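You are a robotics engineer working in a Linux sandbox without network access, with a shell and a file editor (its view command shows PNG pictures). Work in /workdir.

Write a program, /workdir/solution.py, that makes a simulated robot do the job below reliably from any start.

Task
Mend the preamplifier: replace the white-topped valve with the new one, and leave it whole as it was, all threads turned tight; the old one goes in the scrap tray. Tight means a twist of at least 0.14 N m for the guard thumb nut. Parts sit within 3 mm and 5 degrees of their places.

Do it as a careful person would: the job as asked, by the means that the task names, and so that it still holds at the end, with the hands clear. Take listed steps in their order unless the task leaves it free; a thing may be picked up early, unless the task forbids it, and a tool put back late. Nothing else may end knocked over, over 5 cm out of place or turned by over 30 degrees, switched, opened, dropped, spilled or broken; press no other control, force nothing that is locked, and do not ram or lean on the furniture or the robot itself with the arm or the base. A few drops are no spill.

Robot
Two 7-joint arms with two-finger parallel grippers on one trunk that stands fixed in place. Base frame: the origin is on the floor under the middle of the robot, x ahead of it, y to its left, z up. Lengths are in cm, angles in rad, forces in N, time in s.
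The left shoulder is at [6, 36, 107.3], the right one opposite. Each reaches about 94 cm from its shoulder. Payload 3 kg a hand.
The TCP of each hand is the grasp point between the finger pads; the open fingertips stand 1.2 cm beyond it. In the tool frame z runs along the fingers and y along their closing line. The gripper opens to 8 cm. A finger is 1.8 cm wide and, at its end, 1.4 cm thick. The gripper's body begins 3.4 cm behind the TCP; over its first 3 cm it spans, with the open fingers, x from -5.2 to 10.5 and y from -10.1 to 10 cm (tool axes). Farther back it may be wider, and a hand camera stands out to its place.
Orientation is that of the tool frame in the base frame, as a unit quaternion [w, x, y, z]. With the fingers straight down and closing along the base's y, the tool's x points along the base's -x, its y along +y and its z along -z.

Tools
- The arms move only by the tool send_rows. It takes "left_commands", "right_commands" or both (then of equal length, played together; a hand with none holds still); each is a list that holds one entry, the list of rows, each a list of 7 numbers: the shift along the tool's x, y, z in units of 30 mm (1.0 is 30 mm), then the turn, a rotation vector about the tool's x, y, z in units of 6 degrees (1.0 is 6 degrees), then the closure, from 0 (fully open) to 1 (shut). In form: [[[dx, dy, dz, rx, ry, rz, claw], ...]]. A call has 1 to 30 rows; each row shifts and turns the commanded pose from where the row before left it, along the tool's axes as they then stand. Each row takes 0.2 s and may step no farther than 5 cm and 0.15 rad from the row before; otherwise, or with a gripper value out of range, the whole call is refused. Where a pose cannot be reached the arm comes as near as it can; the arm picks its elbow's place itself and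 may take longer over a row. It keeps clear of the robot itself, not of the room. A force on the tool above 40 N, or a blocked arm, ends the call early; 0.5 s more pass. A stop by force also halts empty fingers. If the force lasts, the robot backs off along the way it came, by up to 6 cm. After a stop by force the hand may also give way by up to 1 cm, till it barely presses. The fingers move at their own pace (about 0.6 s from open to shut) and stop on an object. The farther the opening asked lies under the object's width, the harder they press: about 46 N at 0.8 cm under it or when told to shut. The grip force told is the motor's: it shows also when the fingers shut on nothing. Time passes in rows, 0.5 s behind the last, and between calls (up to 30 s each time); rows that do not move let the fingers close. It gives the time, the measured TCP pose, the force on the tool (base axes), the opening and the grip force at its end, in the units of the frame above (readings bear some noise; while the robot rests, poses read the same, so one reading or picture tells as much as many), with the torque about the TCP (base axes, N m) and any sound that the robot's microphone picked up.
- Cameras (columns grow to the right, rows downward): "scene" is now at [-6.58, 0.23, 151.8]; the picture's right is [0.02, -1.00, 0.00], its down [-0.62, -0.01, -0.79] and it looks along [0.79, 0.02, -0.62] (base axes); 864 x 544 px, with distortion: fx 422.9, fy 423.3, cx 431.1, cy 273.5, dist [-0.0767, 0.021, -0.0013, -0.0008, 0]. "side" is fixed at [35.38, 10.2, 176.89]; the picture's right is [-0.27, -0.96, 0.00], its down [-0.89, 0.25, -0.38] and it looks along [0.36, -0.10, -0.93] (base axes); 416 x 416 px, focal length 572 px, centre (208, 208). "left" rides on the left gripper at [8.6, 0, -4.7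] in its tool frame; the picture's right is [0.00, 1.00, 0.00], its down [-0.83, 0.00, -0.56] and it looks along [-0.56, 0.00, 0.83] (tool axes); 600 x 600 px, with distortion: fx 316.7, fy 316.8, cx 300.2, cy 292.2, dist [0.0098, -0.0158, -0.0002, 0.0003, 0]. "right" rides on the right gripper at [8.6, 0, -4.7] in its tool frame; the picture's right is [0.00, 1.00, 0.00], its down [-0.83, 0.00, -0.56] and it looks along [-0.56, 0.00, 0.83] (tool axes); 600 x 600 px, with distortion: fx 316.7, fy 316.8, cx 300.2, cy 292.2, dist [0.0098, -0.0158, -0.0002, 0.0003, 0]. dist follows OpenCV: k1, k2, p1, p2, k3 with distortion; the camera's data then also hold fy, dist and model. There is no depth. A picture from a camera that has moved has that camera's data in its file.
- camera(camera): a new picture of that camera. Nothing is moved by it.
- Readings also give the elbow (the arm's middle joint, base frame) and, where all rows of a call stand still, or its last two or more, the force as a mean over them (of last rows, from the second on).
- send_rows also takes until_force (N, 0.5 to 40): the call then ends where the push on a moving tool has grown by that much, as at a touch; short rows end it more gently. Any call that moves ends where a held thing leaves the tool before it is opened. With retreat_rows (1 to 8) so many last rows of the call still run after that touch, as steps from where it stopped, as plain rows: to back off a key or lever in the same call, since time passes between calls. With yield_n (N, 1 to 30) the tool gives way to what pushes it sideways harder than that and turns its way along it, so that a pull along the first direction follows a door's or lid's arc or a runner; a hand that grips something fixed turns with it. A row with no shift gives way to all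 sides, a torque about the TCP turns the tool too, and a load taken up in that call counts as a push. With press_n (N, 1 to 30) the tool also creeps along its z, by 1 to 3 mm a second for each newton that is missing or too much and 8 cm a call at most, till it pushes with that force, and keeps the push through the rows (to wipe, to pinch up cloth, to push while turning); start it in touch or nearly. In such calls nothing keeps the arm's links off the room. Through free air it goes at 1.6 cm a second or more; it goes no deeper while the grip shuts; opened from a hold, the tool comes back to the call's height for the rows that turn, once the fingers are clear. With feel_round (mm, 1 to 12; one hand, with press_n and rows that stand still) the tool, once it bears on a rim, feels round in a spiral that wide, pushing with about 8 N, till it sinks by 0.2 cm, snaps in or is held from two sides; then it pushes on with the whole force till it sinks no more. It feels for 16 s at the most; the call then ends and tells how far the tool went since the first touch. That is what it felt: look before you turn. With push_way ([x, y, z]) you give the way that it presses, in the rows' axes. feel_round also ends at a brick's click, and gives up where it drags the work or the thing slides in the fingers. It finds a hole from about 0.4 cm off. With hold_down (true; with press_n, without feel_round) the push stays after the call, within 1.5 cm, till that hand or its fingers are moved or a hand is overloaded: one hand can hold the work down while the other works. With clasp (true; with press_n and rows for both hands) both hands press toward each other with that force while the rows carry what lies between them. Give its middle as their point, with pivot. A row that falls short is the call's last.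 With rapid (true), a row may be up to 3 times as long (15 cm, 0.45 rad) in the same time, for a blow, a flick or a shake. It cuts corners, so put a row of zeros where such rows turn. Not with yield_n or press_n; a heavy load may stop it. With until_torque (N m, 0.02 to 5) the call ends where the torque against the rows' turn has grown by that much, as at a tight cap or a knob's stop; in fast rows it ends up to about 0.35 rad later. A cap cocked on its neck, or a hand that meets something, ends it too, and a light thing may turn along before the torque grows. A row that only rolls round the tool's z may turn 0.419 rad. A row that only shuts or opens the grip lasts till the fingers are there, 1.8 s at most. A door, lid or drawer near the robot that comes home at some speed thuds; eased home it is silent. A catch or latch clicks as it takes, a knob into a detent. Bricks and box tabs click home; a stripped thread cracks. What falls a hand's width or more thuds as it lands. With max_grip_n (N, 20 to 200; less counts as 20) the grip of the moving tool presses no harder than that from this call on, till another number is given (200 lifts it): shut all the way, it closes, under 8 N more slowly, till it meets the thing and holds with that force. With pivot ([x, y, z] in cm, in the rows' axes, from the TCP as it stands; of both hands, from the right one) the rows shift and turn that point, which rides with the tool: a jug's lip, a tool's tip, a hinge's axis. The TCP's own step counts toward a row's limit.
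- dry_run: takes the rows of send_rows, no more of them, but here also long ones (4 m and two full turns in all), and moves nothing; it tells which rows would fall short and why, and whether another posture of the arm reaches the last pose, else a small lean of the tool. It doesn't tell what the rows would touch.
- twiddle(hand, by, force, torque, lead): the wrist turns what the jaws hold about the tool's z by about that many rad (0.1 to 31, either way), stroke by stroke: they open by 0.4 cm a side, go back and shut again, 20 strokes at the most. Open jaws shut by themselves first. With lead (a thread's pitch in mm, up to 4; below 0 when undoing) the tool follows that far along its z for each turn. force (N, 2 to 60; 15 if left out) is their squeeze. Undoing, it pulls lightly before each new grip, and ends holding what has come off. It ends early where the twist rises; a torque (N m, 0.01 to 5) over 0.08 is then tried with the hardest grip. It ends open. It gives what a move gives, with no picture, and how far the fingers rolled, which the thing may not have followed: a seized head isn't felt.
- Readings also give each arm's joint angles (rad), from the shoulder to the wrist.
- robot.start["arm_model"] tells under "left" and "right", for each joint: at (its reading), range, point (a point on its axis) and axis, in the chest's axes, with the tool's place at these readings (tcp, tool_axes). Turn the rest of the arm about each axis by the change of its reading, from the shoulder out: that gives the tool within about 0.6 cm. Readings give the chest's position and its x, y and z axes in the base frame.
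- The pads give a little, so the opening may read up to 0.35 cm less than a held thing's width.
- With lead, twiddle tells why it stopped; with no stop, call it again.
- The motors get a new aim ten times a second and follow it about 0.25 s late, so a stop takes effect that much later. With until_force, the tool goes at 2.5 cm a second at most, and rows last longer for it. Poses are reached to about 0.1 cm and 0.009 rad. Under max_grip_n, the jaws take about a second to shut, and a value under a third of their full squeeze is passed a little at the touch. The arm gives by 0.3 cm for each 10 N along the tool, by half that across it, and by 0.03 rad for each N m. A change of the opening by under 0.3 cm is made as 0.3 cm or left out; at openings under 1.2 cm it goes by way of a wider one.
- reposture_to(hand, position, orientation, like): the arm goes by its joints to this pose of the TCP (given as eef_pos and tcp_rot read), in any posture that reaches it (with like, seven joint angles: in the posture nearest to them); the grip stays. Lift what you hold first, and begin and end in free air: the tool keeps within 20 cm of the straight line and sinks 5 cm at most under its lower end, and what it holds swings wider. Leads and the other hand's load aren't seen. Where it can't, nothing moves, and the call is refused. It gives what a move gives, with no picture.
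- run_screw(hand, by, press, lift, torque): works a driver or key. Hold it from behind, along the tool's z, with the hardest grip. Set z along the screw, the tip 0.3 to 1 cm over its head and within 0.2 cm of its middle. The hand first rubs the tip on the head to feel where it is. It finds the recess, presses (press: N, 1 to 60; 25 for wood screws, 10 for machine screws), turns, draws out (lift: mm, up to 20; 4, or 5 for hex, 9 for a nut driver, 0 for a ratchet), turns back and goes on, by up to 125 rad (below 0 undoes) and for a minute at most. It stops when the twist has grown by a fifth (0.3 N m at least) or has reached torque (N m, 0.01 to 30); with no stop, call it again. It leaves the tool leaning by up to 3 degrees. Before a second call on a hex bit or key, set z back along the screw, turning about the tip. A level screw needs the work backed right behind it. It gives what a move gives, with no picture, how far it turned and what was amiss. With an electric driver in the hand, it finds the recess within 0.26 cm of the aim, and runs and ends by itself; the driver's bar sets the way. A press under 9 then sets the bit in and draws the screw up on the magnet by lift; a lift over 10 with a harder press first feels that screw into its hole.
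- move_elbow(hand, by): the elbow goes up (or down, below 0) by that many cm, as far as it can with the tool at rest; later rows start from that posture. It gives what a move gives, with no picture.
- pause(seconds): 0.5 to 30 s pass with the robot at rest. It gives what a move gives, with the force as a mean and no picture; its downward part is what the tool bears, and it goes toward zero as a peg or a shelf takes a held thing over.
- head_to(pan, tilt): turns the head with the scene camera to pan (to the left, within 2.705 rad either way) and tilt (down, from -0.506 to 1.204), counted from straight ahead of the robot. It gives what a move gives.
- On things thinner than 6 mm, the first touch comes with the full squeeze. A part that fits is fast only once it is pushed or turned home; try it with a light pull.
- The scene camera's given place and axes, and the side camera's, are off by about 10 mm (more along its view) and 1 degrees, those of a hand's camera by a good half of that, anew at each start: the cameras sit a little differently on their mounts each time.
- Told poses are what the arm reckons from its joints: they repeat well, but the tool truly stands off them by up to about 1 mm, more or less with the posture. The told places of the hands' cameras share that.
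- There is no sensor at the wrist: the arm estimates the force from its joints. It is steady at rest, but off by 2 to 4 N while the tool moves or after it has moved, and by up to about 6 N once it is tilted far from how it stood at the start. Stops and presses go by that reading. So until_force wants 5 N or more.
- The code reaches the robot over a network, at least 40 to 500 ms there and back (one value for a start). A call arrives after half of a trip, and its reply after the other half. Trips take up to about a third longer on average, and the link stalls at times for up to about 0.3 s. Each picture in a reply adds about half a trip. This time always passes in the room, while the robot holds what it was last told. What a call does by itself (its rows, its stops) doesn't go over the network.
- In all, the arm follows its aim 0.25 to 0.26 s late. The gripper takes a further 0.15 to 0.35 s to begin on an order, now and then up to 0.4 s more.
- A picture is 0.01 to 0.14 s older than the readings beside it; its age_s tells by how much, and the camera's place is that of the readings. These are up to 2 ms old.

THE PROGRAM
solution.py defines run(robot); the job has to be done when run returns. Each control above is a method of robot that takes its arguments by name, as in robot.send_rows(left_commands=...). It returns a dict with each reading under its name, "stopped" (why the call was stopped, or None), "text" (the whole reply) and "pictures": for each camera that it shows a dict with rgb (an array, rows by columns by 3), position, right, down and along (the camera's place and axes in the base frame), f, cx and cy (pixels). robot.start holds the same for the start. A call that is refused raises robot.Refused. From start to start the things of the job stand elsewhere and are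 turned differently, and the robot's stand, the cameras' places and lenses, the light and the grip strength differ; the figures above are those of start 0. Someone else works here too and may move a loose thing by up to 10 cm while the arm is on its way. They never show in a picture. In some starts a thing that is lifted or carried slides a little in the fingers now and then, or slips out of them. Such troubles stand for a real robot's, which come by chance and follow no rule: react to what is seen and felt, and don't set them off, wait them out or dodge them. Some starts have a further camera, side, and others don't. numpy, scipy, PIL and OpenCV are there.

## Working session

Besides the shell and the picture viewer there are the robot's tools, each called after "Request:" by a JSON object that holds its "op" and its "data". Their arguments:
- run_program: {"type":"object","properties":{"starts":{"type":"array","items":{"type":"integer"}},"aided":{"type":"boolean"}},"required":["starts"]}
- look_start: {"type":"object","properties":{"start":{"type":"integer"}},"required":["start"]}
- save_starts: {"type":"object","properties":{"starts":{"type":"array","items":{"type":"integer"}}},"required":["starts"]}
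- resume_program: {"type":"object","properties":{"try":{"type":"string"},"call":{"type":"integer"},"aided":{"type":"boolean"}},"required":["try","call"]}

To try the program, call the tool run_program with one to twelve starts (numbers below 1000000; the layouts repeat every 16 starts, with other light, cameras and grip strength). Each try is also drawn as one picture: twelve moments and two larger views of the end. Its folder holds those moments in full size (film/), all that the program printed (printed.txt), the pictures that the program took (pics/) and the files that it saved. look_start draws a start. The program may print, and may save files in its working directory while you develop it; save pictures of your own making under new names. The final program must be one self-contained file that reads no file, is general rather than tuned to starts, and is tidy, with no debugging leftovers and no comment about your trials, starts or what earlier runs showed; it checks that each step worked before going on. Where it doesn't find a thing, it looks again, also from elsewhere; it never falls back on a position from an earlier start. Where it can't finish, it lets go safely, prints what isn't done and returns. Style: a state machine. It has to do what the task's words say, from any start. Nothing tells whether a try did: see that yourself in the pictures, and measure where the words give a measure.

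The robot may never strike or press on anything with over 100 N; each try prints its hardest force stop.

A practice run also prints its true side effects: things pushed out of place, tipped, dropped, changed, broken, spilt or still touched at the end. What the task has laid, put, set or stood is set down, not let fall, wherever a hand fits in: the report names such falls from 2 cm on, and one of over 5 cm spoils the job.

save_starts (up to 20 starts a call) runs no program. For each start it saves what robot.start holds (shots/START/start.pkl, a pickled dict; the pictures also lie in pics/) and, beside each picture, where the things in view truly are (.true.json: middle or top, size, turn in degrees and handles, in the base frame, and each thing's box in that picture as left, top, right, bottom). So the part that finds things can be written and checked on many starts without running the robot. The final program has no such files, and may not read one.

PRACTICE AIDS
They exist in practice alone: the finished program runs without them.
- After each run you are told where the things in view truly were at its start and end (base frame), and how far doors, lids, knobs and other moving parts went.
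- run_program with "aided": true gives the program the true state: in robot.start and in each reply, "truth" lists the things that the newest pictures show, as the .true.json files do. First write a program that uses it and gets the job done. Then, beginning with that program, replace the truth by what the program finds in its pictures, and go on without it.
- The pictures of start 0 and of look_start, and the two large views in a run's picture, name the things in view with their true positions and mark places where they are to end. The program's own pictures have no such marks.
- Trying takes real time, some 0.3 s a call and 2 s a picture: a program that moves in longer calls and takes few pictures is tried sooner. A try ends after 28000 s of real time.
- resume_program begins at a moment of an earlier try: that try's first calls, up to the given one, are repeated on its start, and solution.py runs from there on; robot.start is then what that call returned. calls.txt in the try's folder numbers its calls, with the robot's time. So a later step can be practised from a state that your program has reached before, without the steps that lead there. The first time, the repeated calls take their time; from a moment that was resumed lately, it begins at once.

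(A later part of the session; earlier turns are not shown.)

```bash
cd /workdir; cat src/40_room.py
```

```text
# ---------------------------------------------------------------- the bench and the free air above it

ROOMY = 2.2


def thin_out(P, size):
    """One point for each occupied cell, and how many fell in it."""
    _, cell, counts = np.unique(np.floor(P / size).astype(int) @ (1, 2000, 4000000), return_inverse=True, return_counts=True)
    return np.column_stack([np.bincount(cell, P[:, k]) for k in range(3)]) / counts[:, None], counts


def without_specks(P, link=2.0, least=25):
    """The points that belong to a cluster of some size."""
    pairs = KDTree(P).query_pairs(link, output_type="ndarray")
    cluster = connected_components(coo_matrix((np.ones(len(pairs)), pairs.T), (len(P),) * 2), directed=False)[1]
    return P[np.bincount(cluster)[cluster] >= least]


def extent(values):
    """Where values that lie densely begin and end; short dense runs don't count."""
    cell = (np.floor(values) - np.floor(values.min())).astype(int)
    counts = np.bincount(cell)
    dense = np.flatnonzero(binary_opening(counts > 0.45 * np.percentile(counts, 80), np.ones(7)))
    if not len(dense):
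        raise Trouble("the bench is not in sight")
    return [np.median(values[cell == k]) for k in dense[[0, -1]]]


def gaps(groups, poses, P):
    """For each pose, the least distance from the points to each group of shapes there (6 at the most)."""
    least = np.full((len(groups), len(poses)), 6.0)
    bounds = [(Q.min(0) - 3, Q.max(0) + 3) for Q in (carry(T, skin(shapes, 9)) for shapes, T in groups)]
    P = P.astype(np.float32)
    for first in range(0, len(poses) if len(P) else 0, 40):
        T = poses[first:first + 40].astype(np.float32)
        near = P[((P > T[:, :3, 3].min(0) - 30) & (P < T[:, :3, 3].max(0) + 30)).all(1)]
        local = (near - T[:, None, :3, 3]) @ T[:, :3, :3]
        for row, body, (lo, hi) in zip(least, groups, bounds):
            which, point = np.nonzero(((local > lo) & (local < hi)).all(2))
            np.minimum.at(row, first + which, distance([body], local[which, point]))
    return least


class Room:
    """What stands where: the bench, the job's parts, and everything else as a cloud of points."""

    def __init__(self, arms, parts):
        self.arms, self.parts = arms, parts
        self.height, self.corners, self.wood, self.clutter = 0.0, None, np.zeros((0, 3)), np.zeros((0, 3))

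    def load(self, arm):
        return next((part for part in self.parts if part.parent is arm), None)

    def burden(self, arm):
        """The shapes of the hand's load and their pose in the hand, or None."""
        part = self.load(arm)
        return part and (part.kind.shapes, part.local)

    def bodies(self, but=()):
        """The parts that are known to stand somewhere."""
        return [part.body for part in self.parts if part.known and part.parent not in self.arms and part not in but]

    def chart(self, pairs, views, height=None):
        """Learns the bench and what stands on it from stereo pairs; the views weed out points in thin air."""
        P, counts = thin_out(np.vstack([stereo(*pair) for pair in pairs]), 1.0)
        P = P[(counts > 2) & (P[:, 2] > 45) & (P[:, 2] < 130)]
        if len(P) < 500:
            raise Trouble("the bench is not in sight")
        if height is None:
            levels = np.arange(45, 115, 0.25)
            height = levels[np.argmax([(np.abs(P[:, 2] - z) < 0.6).sum() for z in levels])]
        flat = thin_out(P[np.abs(P[:, 2] - height) < 1.0] * (1, 1, 0), 1.0)[0] + height * EZ
        front = extent(flat[:, 0])[0]
        right, left = extent(flat[flat[:, 0] < front + 14, 1])
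        self.height, self.corners = height, np.array([(front, right), (np.percentile(flat[:, 0], 99), left)])
        self.wood = flat[self.inset(flat) > 0]
        for arm in self.arms:
            arm.elbow_room = max(abs(arm.shoulder[1]) + 9, (arm.side * self.corners[:, 1]).max() - 9.5)
        P = P[P[:, 2] > height + 1.6]
        P = P[distance(self.bodies(), P) > 2.0]
        for view in views:
            view.sort_colours(self.wood, self.bodies())
            bare = view.tint("wood", P, lambda image: cv2.erode(image, np.ones((7, 7), np.uint8))) > 0.8
            P = P[~(view.shows(P) & bare)]
        self.clutter = without_specks(P) if len(P) else P

    def inset(self, P):
        """How far inside the bench's edges the points lie."""
        return np.minimum(P[..., :2] - self.corners[0], self.corners[1] - P[..., :2]).min(-1)

    def places(self, step, margin=0.0):
        return lattice(*[np.arange(lo + margin, hi - margin, step) for lo, hi in self.corners.T], [self.height])

    def ledges(self, but):
        """Places on the flat tops of the parts."""
        tops = [carry(T, lattice(*[np.arange(lo + 0.25, hi, 0.5) for lo, hi in zip(s.lo[:2], s.hi)], [s.hi[2]]))
                for shapes, T in self.bodies(but) for s in shapes if isinstance(s, Box) and T[2, 2] > 0.9]
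        return np.vstack([np.zeros((0, 3)), *tops])

    def obstacles(self, arm, spare=()):
        skins = [carry(part.pose, part.kind.skin) for part in self.parts
                 if part.placed and part.parent is not arm and part not in spare]
        hands = [carry(other.pose, np.vstack([HAND_SKIN, skin(finger_shapes(other.gap), 1.0)]))
                 for other in self.arms if other is not arm and other not in spare]
        return np.vstack([self.clutter, *skins, *hands])

    def clearance(self, arm, poses, gap, load=None, spare=()):
        """How far the hand, its fingers and its load (shapes, pose in the hand) keep from everything, at each pose."""
        groups = [(HAND, np.eye(4)), (finger_shapes(gap), np.eye(4))] + ([load] if load else [])
        least = gaps(groups, poses, self.obstacles(arm, spare))
        for row, (shapes, T) in zip(least, groups):
            P = poses[:, :3, :3] @ carry(T, skin(shapes, 3)).T + poses[:, :3, 3:]
            row[:] = np.minimum(row, np.minimum(P[:, 2] - self.height, arm.side_room - arm.side * P[:, 1]).min(1))
        return least

    def forearm_room(self, arm, forearms):
        P = self.obstacles(arm, self.arms)
        near = KDTree(P).query(forearms, distance_upper_bound=12)[0] if len(P) else np.inf
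        return np.minimum(near, forearms[..., 2] - self.height).min(1) - 7.0

    def ease(self, arm, poses, gap, lift, spare=(), joint_room=0.45):
        """Rates poses that the hand comes down to from `lift` above: up to 3 where all is roomy, -inf where it can't."""
        poses, rating = np.array(poses), np.full(len(poses), -np.inf)
        near = np.flatnonzero(np.linalg.norm(poses[:, :3, 3] - 21 * poses[:, :3, 2] - arm.shoulder, axis=1) < 81)
        free = np.full((2, len(near)), 6.0)
        for up in np.linspace(0, lift, 3 if lift else 1):
            free = np.minimum(free, self.clearance(arm, raised(poses[near], up), gap, spare=spare))
            good = (free[0] > 0.4) & (free[1] > 0.05)
            near, free = near[good], free[:, good]
        if len(near):
            room, forearms = arm.reach(poses[near], lift)
            merit = 1.5 * np.minimum(free[0] / 2.5, 1) + 0.5 * np.minimum(free[1], 1) + np.minimum(room / joint_room, 1)
            rating[near] = np.where((room > 0.13) & (self.forearm_room(arm, forearms) > 0.5), merit, -np.inf)
        return rating

    def escape(self, arm, T, load, spare):
        """The small shifts that lead from a tight pose to where there is room, beginning with the pose itself."""
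        steps, poses = unit(lattice((0, -1, 1), (0, -1, 1), (0, 1))), [T]
        for _ in range(9):
            trials = pose(steps) @ poses[-1]
            free = np.minimum(self.clearance(arm, trials, arm.gap, load, spare), ROOMY + 0.3)
            best = (free.min(0) + 0.3 * free.sum(0) + 0.1 * steps[:, 2]).argmax()
            if free[:, 0].min() > ROOMY or best == 0:
                break
            poses.append(trials[best])
        return poses

    def wriggle(self, arm):
        """Small shifts and turns that give the hand and the joints more room."""
        dice, load = np.random.default_rng(0), self.burden(arm)
        poses, q = [arm.pose], arm.reading("joint angles")
        for _ in range(14):
            trials = poses[-1] @ twist(dice.uniform(-1, 1, (150, 6)) * np.repeat((1.0, 0.06), 3) * np.sign(np.arange(150))[:, None])
            postures, room, forearms = arm.chain.step(np.tile(q, (150, 1)), trials)
            free = np.minimum(self.clearance(arm, trials, arm.gap, load), 4)
            merit = (free.min(0) + 0.3 * free.sum(0) + 12 * np.minimum(room, 0.5) + 0.1 * trials[:, 2, 3]
                     + np.minimum(self.forearm_room(arm, forearms), 3) + np.minimum(arm.elbow_room - 3 - arm.side * forearms[:, 0, 1], 0))
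            best = np.where((free >= np.minimum(free[:, :1], 1.0)).all(0), merit, -np.inf).argmax()
            poses, q = [*poses, trials[best]], postures[best]
        return poses[1:]

    def overhang(self, poses):
        """How much nearer to the bench's edge, or beyond it, a way goes than its ends are."""
        inset = np.minimum(self.inset(poses[:, :3, 3]), 4)
        return min(inset[0], inset[-1]) - inset.min()

    def route(self, arm, goal, spare=()):
        """The shortest of many detours to the goal on which the arm stays clear of things and of its joints' ends.

        A load is kept over the bench where that can be done.
        """
        load, q = self.burden(arm), arm.reading("joint angles")
        (*out, start), (*back_in, goal) = (self.escape(arm, T, load, spare) for T in (arm.pose, goal))
        ends = self.clearance(arm, np.array([start, goal]), arm.gap, load, spare)
        a, b, spin = start[:3, 3], goal[:3, 3], swing(start, goal)[1]
        least, most = arm.chain.spin_range(q)
        laps = [n for n in (-1, 0, 1) if least - 1.2 < spin + 2 * np.pi * n < most + 1.2]
        detours = [[]]
        for up, back in itertools.product((0, 3, 7, 12, 18, 26), (0, 5, 12, 22)):
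            high = [np.r_[p[:2] + back * unit(arm.shoulder[:2] - p[:2]), min(max(a[2], b[2]) + up, 126)] for p in (a, b)]
            detours += [[(high[0], 0), (high[1], 1)], [(high[0], 0), (high[0], 1), (high[1], 1)],
                        [(high[0], 0), (high[1], 0), (high[1], 1)], [((high[0] + high[1]) / 2, 0.5)]]
            if back:
                detours.append([(a + 4 * EZ, 0), (high[0], 0), (high[1], 1), (b + 4 * EZ, 1)])
        ways = sorted((path(start, goal, via, n) for via in detours for n in laps),
                      key=lambda legs: sum(map(len, legs)) + (5 * self.overhang(np.concatenate(legs)) if load else 0))
        rooms = {}
        for wanted in (ROOMY, 1.0):
            for k, legs in enumerate(ways):
                poses = np.concatenate(legs)
                if k not in rooms:
                    rooms[k] = self.clearance(arm, poses, arm.gap, load, spare)
                needed = np.full(rooms[k].shape, wanted)
                for end, part in zip(ends.T, (slice(len(legs[0])), slice(-len(legs[-1]), None))):
                    needed[:, part] = np.minimum(needed[:, part], end[:, None] - 0.25)
                if (rooms[k] >= needed).all():
                    poses = [*out[1:], start, *poses, *back_in[::-1]][0 if out else 1:]
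                    _, room, forearms, _ = arm.trace(poses, q)
                    least = np.where(np.arange(len(room)) < 8, np.clip(room[0] - 0.02, 0, 0.07), 0.07)
                    if (room >= least).all() and self.forearm_room(arm, forearms).min() > 0:
                        return poses
                    rooms[k][:] = -np.inf
        return None
```

```bash
cd /workdir; cat src/50_skills.py
```

```text
# ---------------------------------------------------------------- looking, taking and putting


class Grip(NamedTuple):
    """A way to hold a part: the hand's pose in the part's frame, and the width between the fingers.

    The fingers come down `slack` wider than that, and off that pose by `askew` where room is scarce.
    """
    pose: np.ndarray
    width: float
    cost: float = 0.0
    slack: float = 1.8
    askew: np.ndarray = np.eye(4)

    @property
    def opening(self):
        return self.width + self.slack

    @property
    def approach(self):
        return self.pose @ self.askew


class Socket(NamedTuple):
    """How a part goes home: the depth that it sinks, and how it is turned (degrees) for each try."""
    depth: float
    turns: tuple = (0, 0, 0)


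class Replan(Trouble):
    """Things have changed, and the step has to be thought out anew."""


def from_above(height, width, yaws=range(0, 360, 15), cost=0.0):
    return [Grip(shift(z=height) @ turn(EZ, yaw) @ DOWN, width, cost) for yaw in yaws]


def all_round(T, step=15):
    return [T @ turn(EZ, yaw) for yaw in range(0, 360, step)]


class Worker:
    """The two arms at the bench, with what they can do to any part."""

    def __init__(self, robot, parts):
        readings = dict(robot.start)
        self.arms = [Arm(robot, name, readings) for name in ("left", "right")]
        self.room = Room(self.arms, parts)
        self.grips, self.way_out = {}, None

    def other(self, arm):
        return self.arms[1 - self.arms.index(arm)]

    def nearest_arm(self, p):
        return min(self.arms, key=lambda arm: np.linalg.norm(arm.shoulder - p))

    def riders(self, part):
        return [rider for rider in self.room.parts if rider.parent is part]

    # ------------------------------------------------------------ moving about

    def travel(self, arm, goal, alone=True):
        """Takes the hand to a pose through free air; with `alone`, the other hand makes room first."""
        if alone and apart(self.other(arm).pose, self.other(arm).home)[0] > 3:
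            self.go_home(self.other(arm))
        if self.room.clearance(arm, goal[None], arm.gap, self.room.burden(arm)).min() < -0.2:
            raise Trouble(f"the {arm.name} hand has no room where it is to go")
        poses = self.room.route(arm, goal)
        if poses is None and (goal is arm.home or self.room.load(arm)):
            arm.play(self.room.wriggle(arm), until_force=2 * TOUCH)
            poses = self.room.route(arm, goal)
        if poses is None and goal is not arm.home:
            self.go_home(arm)
            poses = self.room.route(arm, goal)
        if poses is None:
            raise Trouble(f"the {arm.name} arm has no free way")
        arm.follow(poses)
        far, angle = apart(arm.pose, goal)
        if far > 1.0 or angle > 3:
            raise Trouble(f"the {arm.name} arm fell short by {far:.1f} cm and {angle:.0f} degrees")

    def go_home(self, arm):
        self.travel(arm, arm.home, alone=False)
        if not self.room.load(arm) and np.abs(arm.reading("joint angles") - arm.home_joints).max() > 0.5:
            x, y, z, w = Rotation.from_matrix(arm.home[:3, :3]).as_quat()
            arm.call("reposture_to", hand=arm.name, position=arm.home[:3, 3].tolist(), orientation=[w, x, y, z],
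                     like=arm.home_joints.tolist())

    def back_out(self):
        """Leaves a tight place by the way the hand came in."""
        if self.way_out:
            (arm, place), self.way_out = self.way_out, None
            arm.move(pose(place, arm.pose[:3, :3]), cm=1.0)

    # ------------------------------------------------------------ looking

    def look(self, arm):
        """Takes a picture; it also shows how the hand's load sits in the fingers."""
        view = arm.picture()
        view.masks.append(self.other(arm).body)
        self.check_hold(arm, view)
        view.masks += [part.body for part in self.room.parts if part.parent in self.arms]
        view.sort_colours(self.room.wood, self.room.bodies())
        return view

    def gaze(self, arm, target, yaw, far=24.0, tilt=0.0, roll=0.0):
        """Looks at a point with the hand at about that yaw and tilt. Gives the view, or None if no pose will do."""
        outward, poses, costs = turn(EZ, heading(target - arm.shoulder)), [], []
        for more, farther, aside in itertools.product((0, 12, 24, 36), (0, 4, 9), (0, -20, 20)):
            lean = outward @ turn(EY, -tilt - more) @ turn(EX, roll) @ inv(outward)
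            poses.append(pose(target) @ lean @ turn(EZ, yaw + aside) @ DOWN @ pose(-carry(MOUNT, (0, 0, far + farther))))
            costs.append(more / 40 + farther / 15 + abs(aside) / 40)
        rating = self.room.ease(arm, poses, arm.gap, 0, [self.other(arm)]) - costs
        clear = self.room.clearance(arm, np.array(poses), arm.gap, self.room.burden(arm), [self.other(arm)])
        rating[clear.min(0) < 1.5] = -np.inf
        if rating.max() == -np.inf:
            return None
        self.travel(arm, poses[rating.argmax()])
        return self.look(arm)

    def vantage(self, arm, part):
        """A pose a short straight move away from which the camera sees enough of a part past the fingers and their load."""
        T, load = arm.pose, self.room.burden(arm)
        moves = carry(turn(EZ, heading((T @ MOUNT)[:3, 2])), lattice((0, -2, -4, -7, -10, 3), (0, -5, 5), (0, 3, -1)))
        poses = pose(moves) @ T
        P = (carry(part.pose, part.kind.skin[::3]) - poses[:, None, :3, 3]) @ T[:3, :3]
        Q = carry(inv(MOUNT), P)
        covered = hidden([(PALM + finger_shapes(arm.gap), np.eye(4)), load], MOUNT[:3, 3], P)
        share = ((np.abs(Q[..., :2]) < 0.85 * Q[..., 2:]).all(-1) & ~covered).mean(1)
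        free = np.min([self.room.clearance(arm, pose(u * moves) @ T, arm.gap, load) for u in (0.3, 0.65, 1)], (0, 1))
        _, room, forearms = arm.chain.step(np.tile(arm.reading("joint angles"), (len(poses), 1)), poses)
        margins = np.array([free - 1.5, room - 0.1, self.room.forearm_room(arm, forearms), arm.elbow_room - arm.side * forearms[:, 0, 1]])
        rating = np.minimum(share, 0.6) - 0.012 * np.linalg.norm(moves, axis=1)
        return poses[np.where((margins >= np.minimum(margins[:, :1], 0)).all(0), rating, -np.inf).argmax()]

    def measure(self, views, part, spread=0.4, riders=(), rise=0.0):
        """Fits a standing part to the views. Gives its pose and how much of its outline the views bear out.

        `rise` allows for the camera's height being off, which would throw a close view out sideways.
        """
        group = [part, *riders]
        move, support = fit(views, [member.body for member in group], pose(part.middle),
                            (spread, spread, rise, 0, 0, 0 if part.kind.round else 8 * spread), self.room.bodies(group))
        return raised(move @ part.pose, -move[2, 3]), support

    def confirm(self, views, part, wanted=False):
        """Whether a part is still where it was; None if the views can't tell."""
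        riders = self.riders(part)
        alike = resemblance(views, part.kind, part.pose, self.room.bodies([part, *riders]), [rider.body for rider in riders])
        if alike is None and not wanted:
            return None
        T, support = self.measure(views, part, riders=riders)
        if support * max(0.8 if alike is None else alike, 0.25) ** 0.5 > 0.28:
            part.pose = T
            return True
        return None if not wanted and alike > 0.35 else False

    def seek(self, views, part, radius=None, least=0.45):
        """Searches the views for a part, within `radius` of where it was or all over the bench."""
        places, riders = self.room.places(0.5), self.riders(part)
        if part.dropped:
            places = np.vstack([places, self.room.ledges([part])])
        if radius:
            places = places[np.linalg.norm((places - part.middle)[:, :2], axis=1) < radius]
        T, rating = search(views, part.kind, places, self.room.bodies([part, *riders]),
                           [(rider.kind.shapes, rider.local) for rider in riders])
        part.lost = rating < least
        if not part.lost:
            part.pose = T @ part.kind.nearest_likeness(T, part.local)
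        return not part.lost

    def review(self, arm, wanted=None, view=None):
        """Brings all that a picture shows close by up to date."""
        view, moved = view or self.look(arm), []
        for part in self.room.parts:
            near = part.parent is None and part.known and np.linalg.norm(part.middle - view.eye[:3, 3]) < 35
            if near or part is wanted:
                before = part.middle
                if self.confirm([view], part, part is wanted) is False:
                    self.seek([view], part, 14)
                if part.lost or np.linalg.norm(part.middle - before) > 1.0:
                    moved.append(part.name)
        if moved:
            raise Replan(f"not where it was: the {', the '.join(moved)}")
        return view

    def take_stock(self, centre, views=()):
        """Looks the bench over till every loose part is accounted for, or all the ways to look are used up."""
        loose, views = [part for part in self.room.parts if part.parent is None], list(views)
        for yaw, least in ((0, 0.45), (50, 0.42), (-50, 0.36)):
            for dy in (22, -22) if yaw or not views else ():
                lost = [part.middle for part in loose if part.lost and part.placed]
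                target = centre + (0, dy, 0) if not (yaw and lost) else lost[0] * (1, 1, 0) + (0, dy / 4, self.room.height)
                arm = self.nearest_arm(target + (0, dy / 2, 0))
                views.append(self.gaze(arm, target, yaw * arm.side, 32, 10))
            views = [view for view in views if view]
            for part in loose:
                if views and not part.lost and self.confirm(views, part) is False:
                    part.lost = True
            for part in loose:
                if views and part.lost and not (part.placed and self.seek(views, part, 18, least)):
                    self.seek(views, part, None, least)
            if not any(part.lost for part in loose):
                break

    def look_below(self, part, seats):
        """Looks closely where a part fell: it may have gone into one of the seats (a part, and a pose on that)."""
        spot, arm = part.middle, self.nearest_arm(part.middle)
        seats = [(base, local) for base, local in seats if np.linalg.norm((carry(base.pose, local[:3, 3]) - spot)[:2]) < 3]
        target = carry(seats[0][0].pose @ seats[0][1], part.kind.middle) if seats else spot
        views = list(filter(None, [self.gaze(arm, target, yaw * arm.side, 21) for yaw in (0, -70)]))
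        for base, local in seats if views else ():
            T = base.pose @ local
            move, support = fit(views, [(part.kind.shapes, T)], T, (0.1, 0.1, 0.2, 0, 0, 0), self.room.bodies())
            if support > 0.42 and np.linalg.norm(move[:3, 3]) < 0.45:
                part.attach(base, T @ part.kind.nearest_likeness(T, part.pose))
                break
        return views

    def need(self, *parts):
        missing = [part.base.name for part in parts if not part.known]
        if missing:
            raise Trouble(f"not to be found: the {', the '.join(missing)}")

    def drop(self, part):
        """Notes that a part has fallen, to somewhere below where it was."""
        T = part.kind.rests[0]
        part.attach(None, pose((part.middle - carry(T, part.kind.middle)) * (1, 1, 0) + self.room.height * EZ) @ T)
        part.lost = part.dropped = True

    def check_hold(self, arm, view=None):
        """Makes sure that the hand still has its load and, with a view, measures how that sits in the fingers."""
        part = self.room.load(arm)
        if part is None:
            return
        if arm.gap < self.grips[part].width - 0.7:
            self.drop(part)
            raise Replan(f"the {part.name} slipped out of the fingers")
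        if view is not None:
            part.local = pose(self.slide(arm, part, view)) @ part.local
            part.pull = arm.down

    def slide(self, arm, part, view):
        """How far a load has slid along the finger pads. It goes the way it is pulled now, or was when last seen."""
        axes, best = frame((0, 0, 0), np.cross(EY, arm.down), EY, arm.down), (0.25, np.zeros(3))
        ways = [arm.down] + [part.pull] * (between(arm.down, part.pull) > 20)
        for guess in [np.zeros(3), *(far * way for way in ways for far in (0.7, 1.4, 2.1))]:
            about = arm.pose @ pose(guess) @ axes
            move, support = fit([view], [(part.kind.shapes, arm.pose @ pose(guess) @ part.local)], about,
                                (0.1, 0.1, 0.3, 1.5, 1.5, 1.5), self.room.bodies())
            slid = (inv(arm.pose @ axes) @ move @ about)[:3, 3]
            best = max(best, (support - 0.12 * guess.any(), slid), key=lambda option: option[0])
        return carry(axes, best[1] * (np.abs(best[1]) > (0.35, np.inf, 0.22)))

    def has_slid(self, part):
        """How far a held part is from where it was gripped."""
        return np.linalg.norm((part.local @ self.grips[part].pose)[:3, 3])

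    # ------------------------------------------------------------ taking

    def rate(self, arm, part, poses, grips, lift, joint_room=0.45):
        """How easily the arm gets at the part with each grip (rows), were it at each of the poses (columns)."""
        rating = np.full((len(grips), len(poses)), -np.inf)
        for opening in {grip.opening for grip in grips}:
            rows = [k for k, grip in enumerate(grips) if grip.opening == opening]
            hands = np.concatenate([np.array(poses) @ grips[k].approach for k in rows])
            rating[rows] = self.room.ease(arm, hands, opening, lift, [part, self.other(arm)], joint_room).reshape(len(rows), -1)
        return rating

    def choose(self, part, grips, goals=(), arms=None, lifts=(4, 4), joint_room=0.45):
        """The best arm and grip to take a part with, such that it can be put at one of the goals; or None."""
        self.need(part)
        best = -np.inf, None
        for arm in arms or self.arms:
            taking = self.rate(arm, part, [part.pose], grips, lifts[0], joint_room)[:, 0]
            usable = [grip for grip, rating in zip(grips, taking) if rating > -np.inf]
            taking = taking[taking > -np.inf]
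            putting = self.rate(arm, part, goals, usable, lifts[1]).max(1) if len(goals) else taking
            for grip, a, b in zip(usable, taking, putting):
                effort = grip.cost + 0.002 * sum(apart(arm.pose, part.pose @ grip.pose)) + 0.1 * self.arms.index(arm)
                best = max(best, (min(a, b) + 0.3 * max(a, b) - effort, (arm, grip)), key=lambda option: option[0])
        return best[1]

    def reach_for(self, arm, part, grip, lift=4):
        """Brings the open fingers round a part."""
        arm.jaws(grip.opening)
        self.travel(arm, raised(part.pose @ grip.approach, lift))
        view = self.review(arm, part.base)
        if part.parent:
            T, support = self.measure([view], part, 0.15)
            if support > 0.25:
                part.pose = T
        arm.settle(raised(part.pose @ grip.approach, lift))
        self.way_out = arm, arm.pose[:3, 3]
        arm.creep(part.pose @ grip.approach)
        views = [self.look(arm)] + ([view] if grip.slack > 1 else [])
        T, support = self.measure(views, part, 0.12 if grip.slack > 1 else 0.3, rise=0.1)
        if support < 0.2:
            raise Trouble(f"the {part.name} is not between the fingers")
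        part.pose = T
        if grip.slack > 1:
            arm.settle(part.pose @ grip.pose)

    def close_on(self, arm, part, grip):
        """Shuts the fingers, which square the part up between them."""
        arm.jaws(0)
        if abs(arm.gap - grip.width) > 0.45:
            gap = arm.gap
            arm.jaws(grip.opening)
            raise Trouble(f"the fingers shut to {gap:.1f} cm, which is not the {part.name}")
        off = inv(arm.pose) @ part.pose @ grip.pose
        part.attach(arm, arm.pose @ twist(np.r_[off[:3, 3] * (1, 0, 1), rotvec(off) * EY]) @ inv(grip.pose))
        self.grips[part], part.pull = grip, arm.down

    def lift(self, arm, height):
        """Draws the load straight up, gently at first."""
        start, self.way_out = arm.pose, (arm, arm.pose[:3, 3] + height * EZ)
        arm.move(raised(start, min(height, 2.4)), cm=0.3)
        self.way_out = None
        if height > 2.4:
            arm.move(raised(start, height), cm=1.0)
        self.look(arm)

    def take(self, part, grips, goals=(), arms=None, lifts=(4, 4)):
        """Gets a part into a hand, unless it is there. Gives the arm, or None if no grip will do."""
        if part.parent in self.arms:
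            return part.parent
        choice = self.choose(part, grips, goals, arms, lifts)
        if choice is None:
            return None
        arm, grip = choice
        self.reach_for(arm, part, grip, min(lifts[0], 5))
        self.close_on(arm, part, grip)
        self.lift(arm, lifts[0])
        return arm

    # ------------------------------------------------------------ putting

    def best_goal(self, part, goals, lift, costs=0.0, joint_room=0.45):
        arm, hands = part.parent, np.array(goals) @ inv(part.local)
        turning = np.array([apart(arm.pose, hand)[1] for hand in hands])
        rating = self.room.ease(arm, hands, self.grips[part].opening, lift, [self.other(arm)], joint_room) - costs - 0.002 * turning
        return goals[rating.argmax()] if rating.max() > -np.inf else None

    def let_go(self, part, parent, T, lift):
        arm = part.parent
        arm.jaws(self.grips[part].opening)
        part.attach(parent, T)
        self.way_out = arm, arm.pose[:3, 3] + lift * EZ
        self.back_out()

    def park(self, part, keep_from=(), merit=None):
        """Sets a held part down on a free place of the bench.

        `keep_from` lists points with the room that they need, and `merit` rates poses for what is to come.
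        """
        arm = part.parent
        rest = min(part.kind.rests, key=lambda rest: abs(rest[2, 2] - part.pose[2, 2]))
        facing = heading((part.pose @ inv(rest))[:3, 0])
        places = self.room.places(2.0, 2.5)
        places = places[np.linalg.norm(places - arm.shoulder, axis=1) < 88]
        goals = np.concatenate([pose(places) @ turn(EZ, facing + yaw) @ rest for yaw in range(-135, 181, 45)])
        free = gaps([(part.kind.shapes, np.eye(4))], goals, self.room.obstacles(arm, self.arms))[0]
        corners = goals[:, None, :3, :3] @ skin(part.kind.shapes, 20)[..., None]
        inset = self.room.inset(corners[..., 0] + goals[:, None, :3, 3]).min(1)
        costs = (0.015 * np.linalg.norm(goals[:, :3, 3] - part.middle, axis=1) - np.minimum(free, 4) / 2 - np.minimum(inset, 4.5) / 3
                 + sum(np.maximum(0, room - np.linalg.norm((goals[:, :3, 3] - p)[:, :2], axis=1)) / 3 for p, room in keep_from))
        order = [k for k in np.argsort(costs) if free[k] > 1.0 and inset[k] > 0.8]
        for first in range(0, len(order), 300):
            some = order[first:first + 300]
            goal = self.best_goal(part, goals[some], 4, costs[some] - (merit(goals[some]) if merit else 0))
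            if goal is not None:
                break
        else:
            raise Trouble(f"there is no room to set the {part.name} down")
        self.travel(arm, raised(goal @ inv(part.local), 4))
        view = self.review(arm)
        under = np.vstack([part.kind.border(goal), carry(goal, part.kind.skin) * (1, 1, 0) + self.room.height * EZ])
        under = under[view.shows(under, self.room.bodies())]
        if len(under) > 10 and view.tint("wood", under).mean() < 0.8:
            raise Trouble(f"the place for the {part.name} is not free")
        self.way_out = arm, arm.pose[:3, 3]
        arm.creep(raised(goal @ inv(part.local), 0.7))
        self.set_down(part, goal)
        self.let_go(part, None, pose((part.pose[:3, 3] - goal[:3, 3]) * (1, 1, 0)) @ goal, 4)

    def set_down(self, part, goal):
        arm = part.parent
        for _ in range(3):
            touched = arm.feel(raised(goal @ inv(part.local), -0.6), 0.15)
            self.check_hold(arm)
            if not touched or part.pose[2, 3] - goal[2, 3] < 0.3:
                return
        raise Trouble(f"the {part.name} does not come down to its place")

    def line_up(self, part, base, local, height):
        """Looks at `base` afresh and holds a part at a height over its place there."""
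        arm = part.parent
        hand = lambda: base.pose @ local @ inv(part.local)
        self.travel(arm, raised(hand(), height + 1.6))
        arm.settle(self.vantage(arm, base), 0.5)
        T, support = self.measure([self.review(arm, base)], base, 0.1)
        if support > 0.3:
            base.pose = T
        arm.settle(raised(hand(), height + 1.6), 0.5)
        self.way_out = arm, arm.pose[:3, 3]
        arm.settle(raised(hand(), height), 0.06)

    def sink(self, part, goal, within):
        """Lowers a held part; where it lands on a rim, it feels round for the way in. Tells whether it went down."""
        arm = part.parent
        height = lambda: part.pose[2, 3] - goal[2, 3]
        for _ in range(4):
            before = height()
            arm.feel(raised(arm.pose, -height() - 0.5))
            for step in (lambda: arm.press(8, 5), lambda: self.look(arm), lambda: arm.press(9, 2, feel_round=4)):
                self.check_hold(arm)
                if height() < within:
                    return True
                step()
            self.check_hold(arm)
            if height() < within or height() > before - 0.25:
                break
        return height() < within

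    def feel_in(self, part, base, local, socket):
        """Lowers a held part into its place on `base`, and gives its pose there."""
        self.need(base)
        for yaw in socket.turns:
            self.line_up(part, base, local @ turn(EZ, yaw), socket.depth + 0.4)
            if self.sink(part, base.pose @ local, min(socket.depth / 2, 0.5)):
                return base.pose @ local
            self.back_out()
        raise Trouble(f"the {part.name} does not go into its place")

    def snap_home(self, part, forces):
        """Pushes a held part straight down till its push fit takes."""
        arm = part.parent
        for force in forces:
            arm.press(force, 8)
            if "snap" in arm.readings["text"]:
                return
        raise Trouble(f"the {part.name} does not snap home")

    def drag(self, part, grips, bearings):
        """Bears on a hemmed-in part with the fingertips and draws it to where one of the grips has room."""
        arm, spare = self.nearest_arm(part.middle), [part, *self.arms]
        moves = np.vstack([circle((0, 0, 0), far, far / 3.5)[0] for far in (2, 3.5, 5)])
        things, shares = self.room.obstacles(arm, spare), np.linspace(0, 1, 5)
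        free = [gaps([(part.kind.shapes, np.eye(4))], pose(u * moves) @ part.pose, things)[0] for u in shares]
        inset = self.room.inset(carry(part.pose, part.kind.skin) + moves[:, None]).min(1)
        room = [self.room.clearance(arm, pose(moves) @ part.pose @ grip.pose, grip.opening, spare=spare).min(0) for grip in grips]
        gain = np.minimum(np.max(room, 0), 1.2) + np.minimum(inset, 3) / 8 - 0.03 * np.linalg.norm(moves, axis=1)
        usable = (np.min(free, 0) > np.minimum(free[0], 0.4) - 0.15) & (inset > 1)
        hands, gap = part.pose @ np.array([bearing.pose for bearing in bearings]), bearings[0].width
        for move in moves[usable][np.argsort(-gain[usable])][:15]:
            rating = np.min([self.room.ease(arm, pose(u * move) @ hands, gap, 3, spare) for u in shares[::2]], 0)
            if rating.max() > -np.inf:
                break
        else:
            raise Trouble(f"the {part.name} can't be reached")
        hand = bearings[np.argmax(rating - [bearing.cost for bearing in bearings])].pose
        arm.jaws(gap)
        self.travel(arm, raised(part.pose @ hand, 3))
        self.review(arm, part)
        arm.settle(raised(part.pose @ hand, 3))
        self.way_out = arm, arm.pose[:3, 3]
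        arm.creep(raised(part.pose @ hand, 0.5))
        arm.feel(raised(part.pose @ hand, -0.9), 0.1)
        self.way_out = arm, arm.pose[:3, 3] + 3 * EZ
        arm.play(path(arm.pose, pose(move - 0.1 * EZ) @ arm.pose, cm=0.25)[0])
        part.pose, part.lost, self.way_out = pose(move) @ part.pose, True, (arm, arm.pose[:3, 3] + 3 * EZ)
        self.back_out()
        arm.jaws(5)
```

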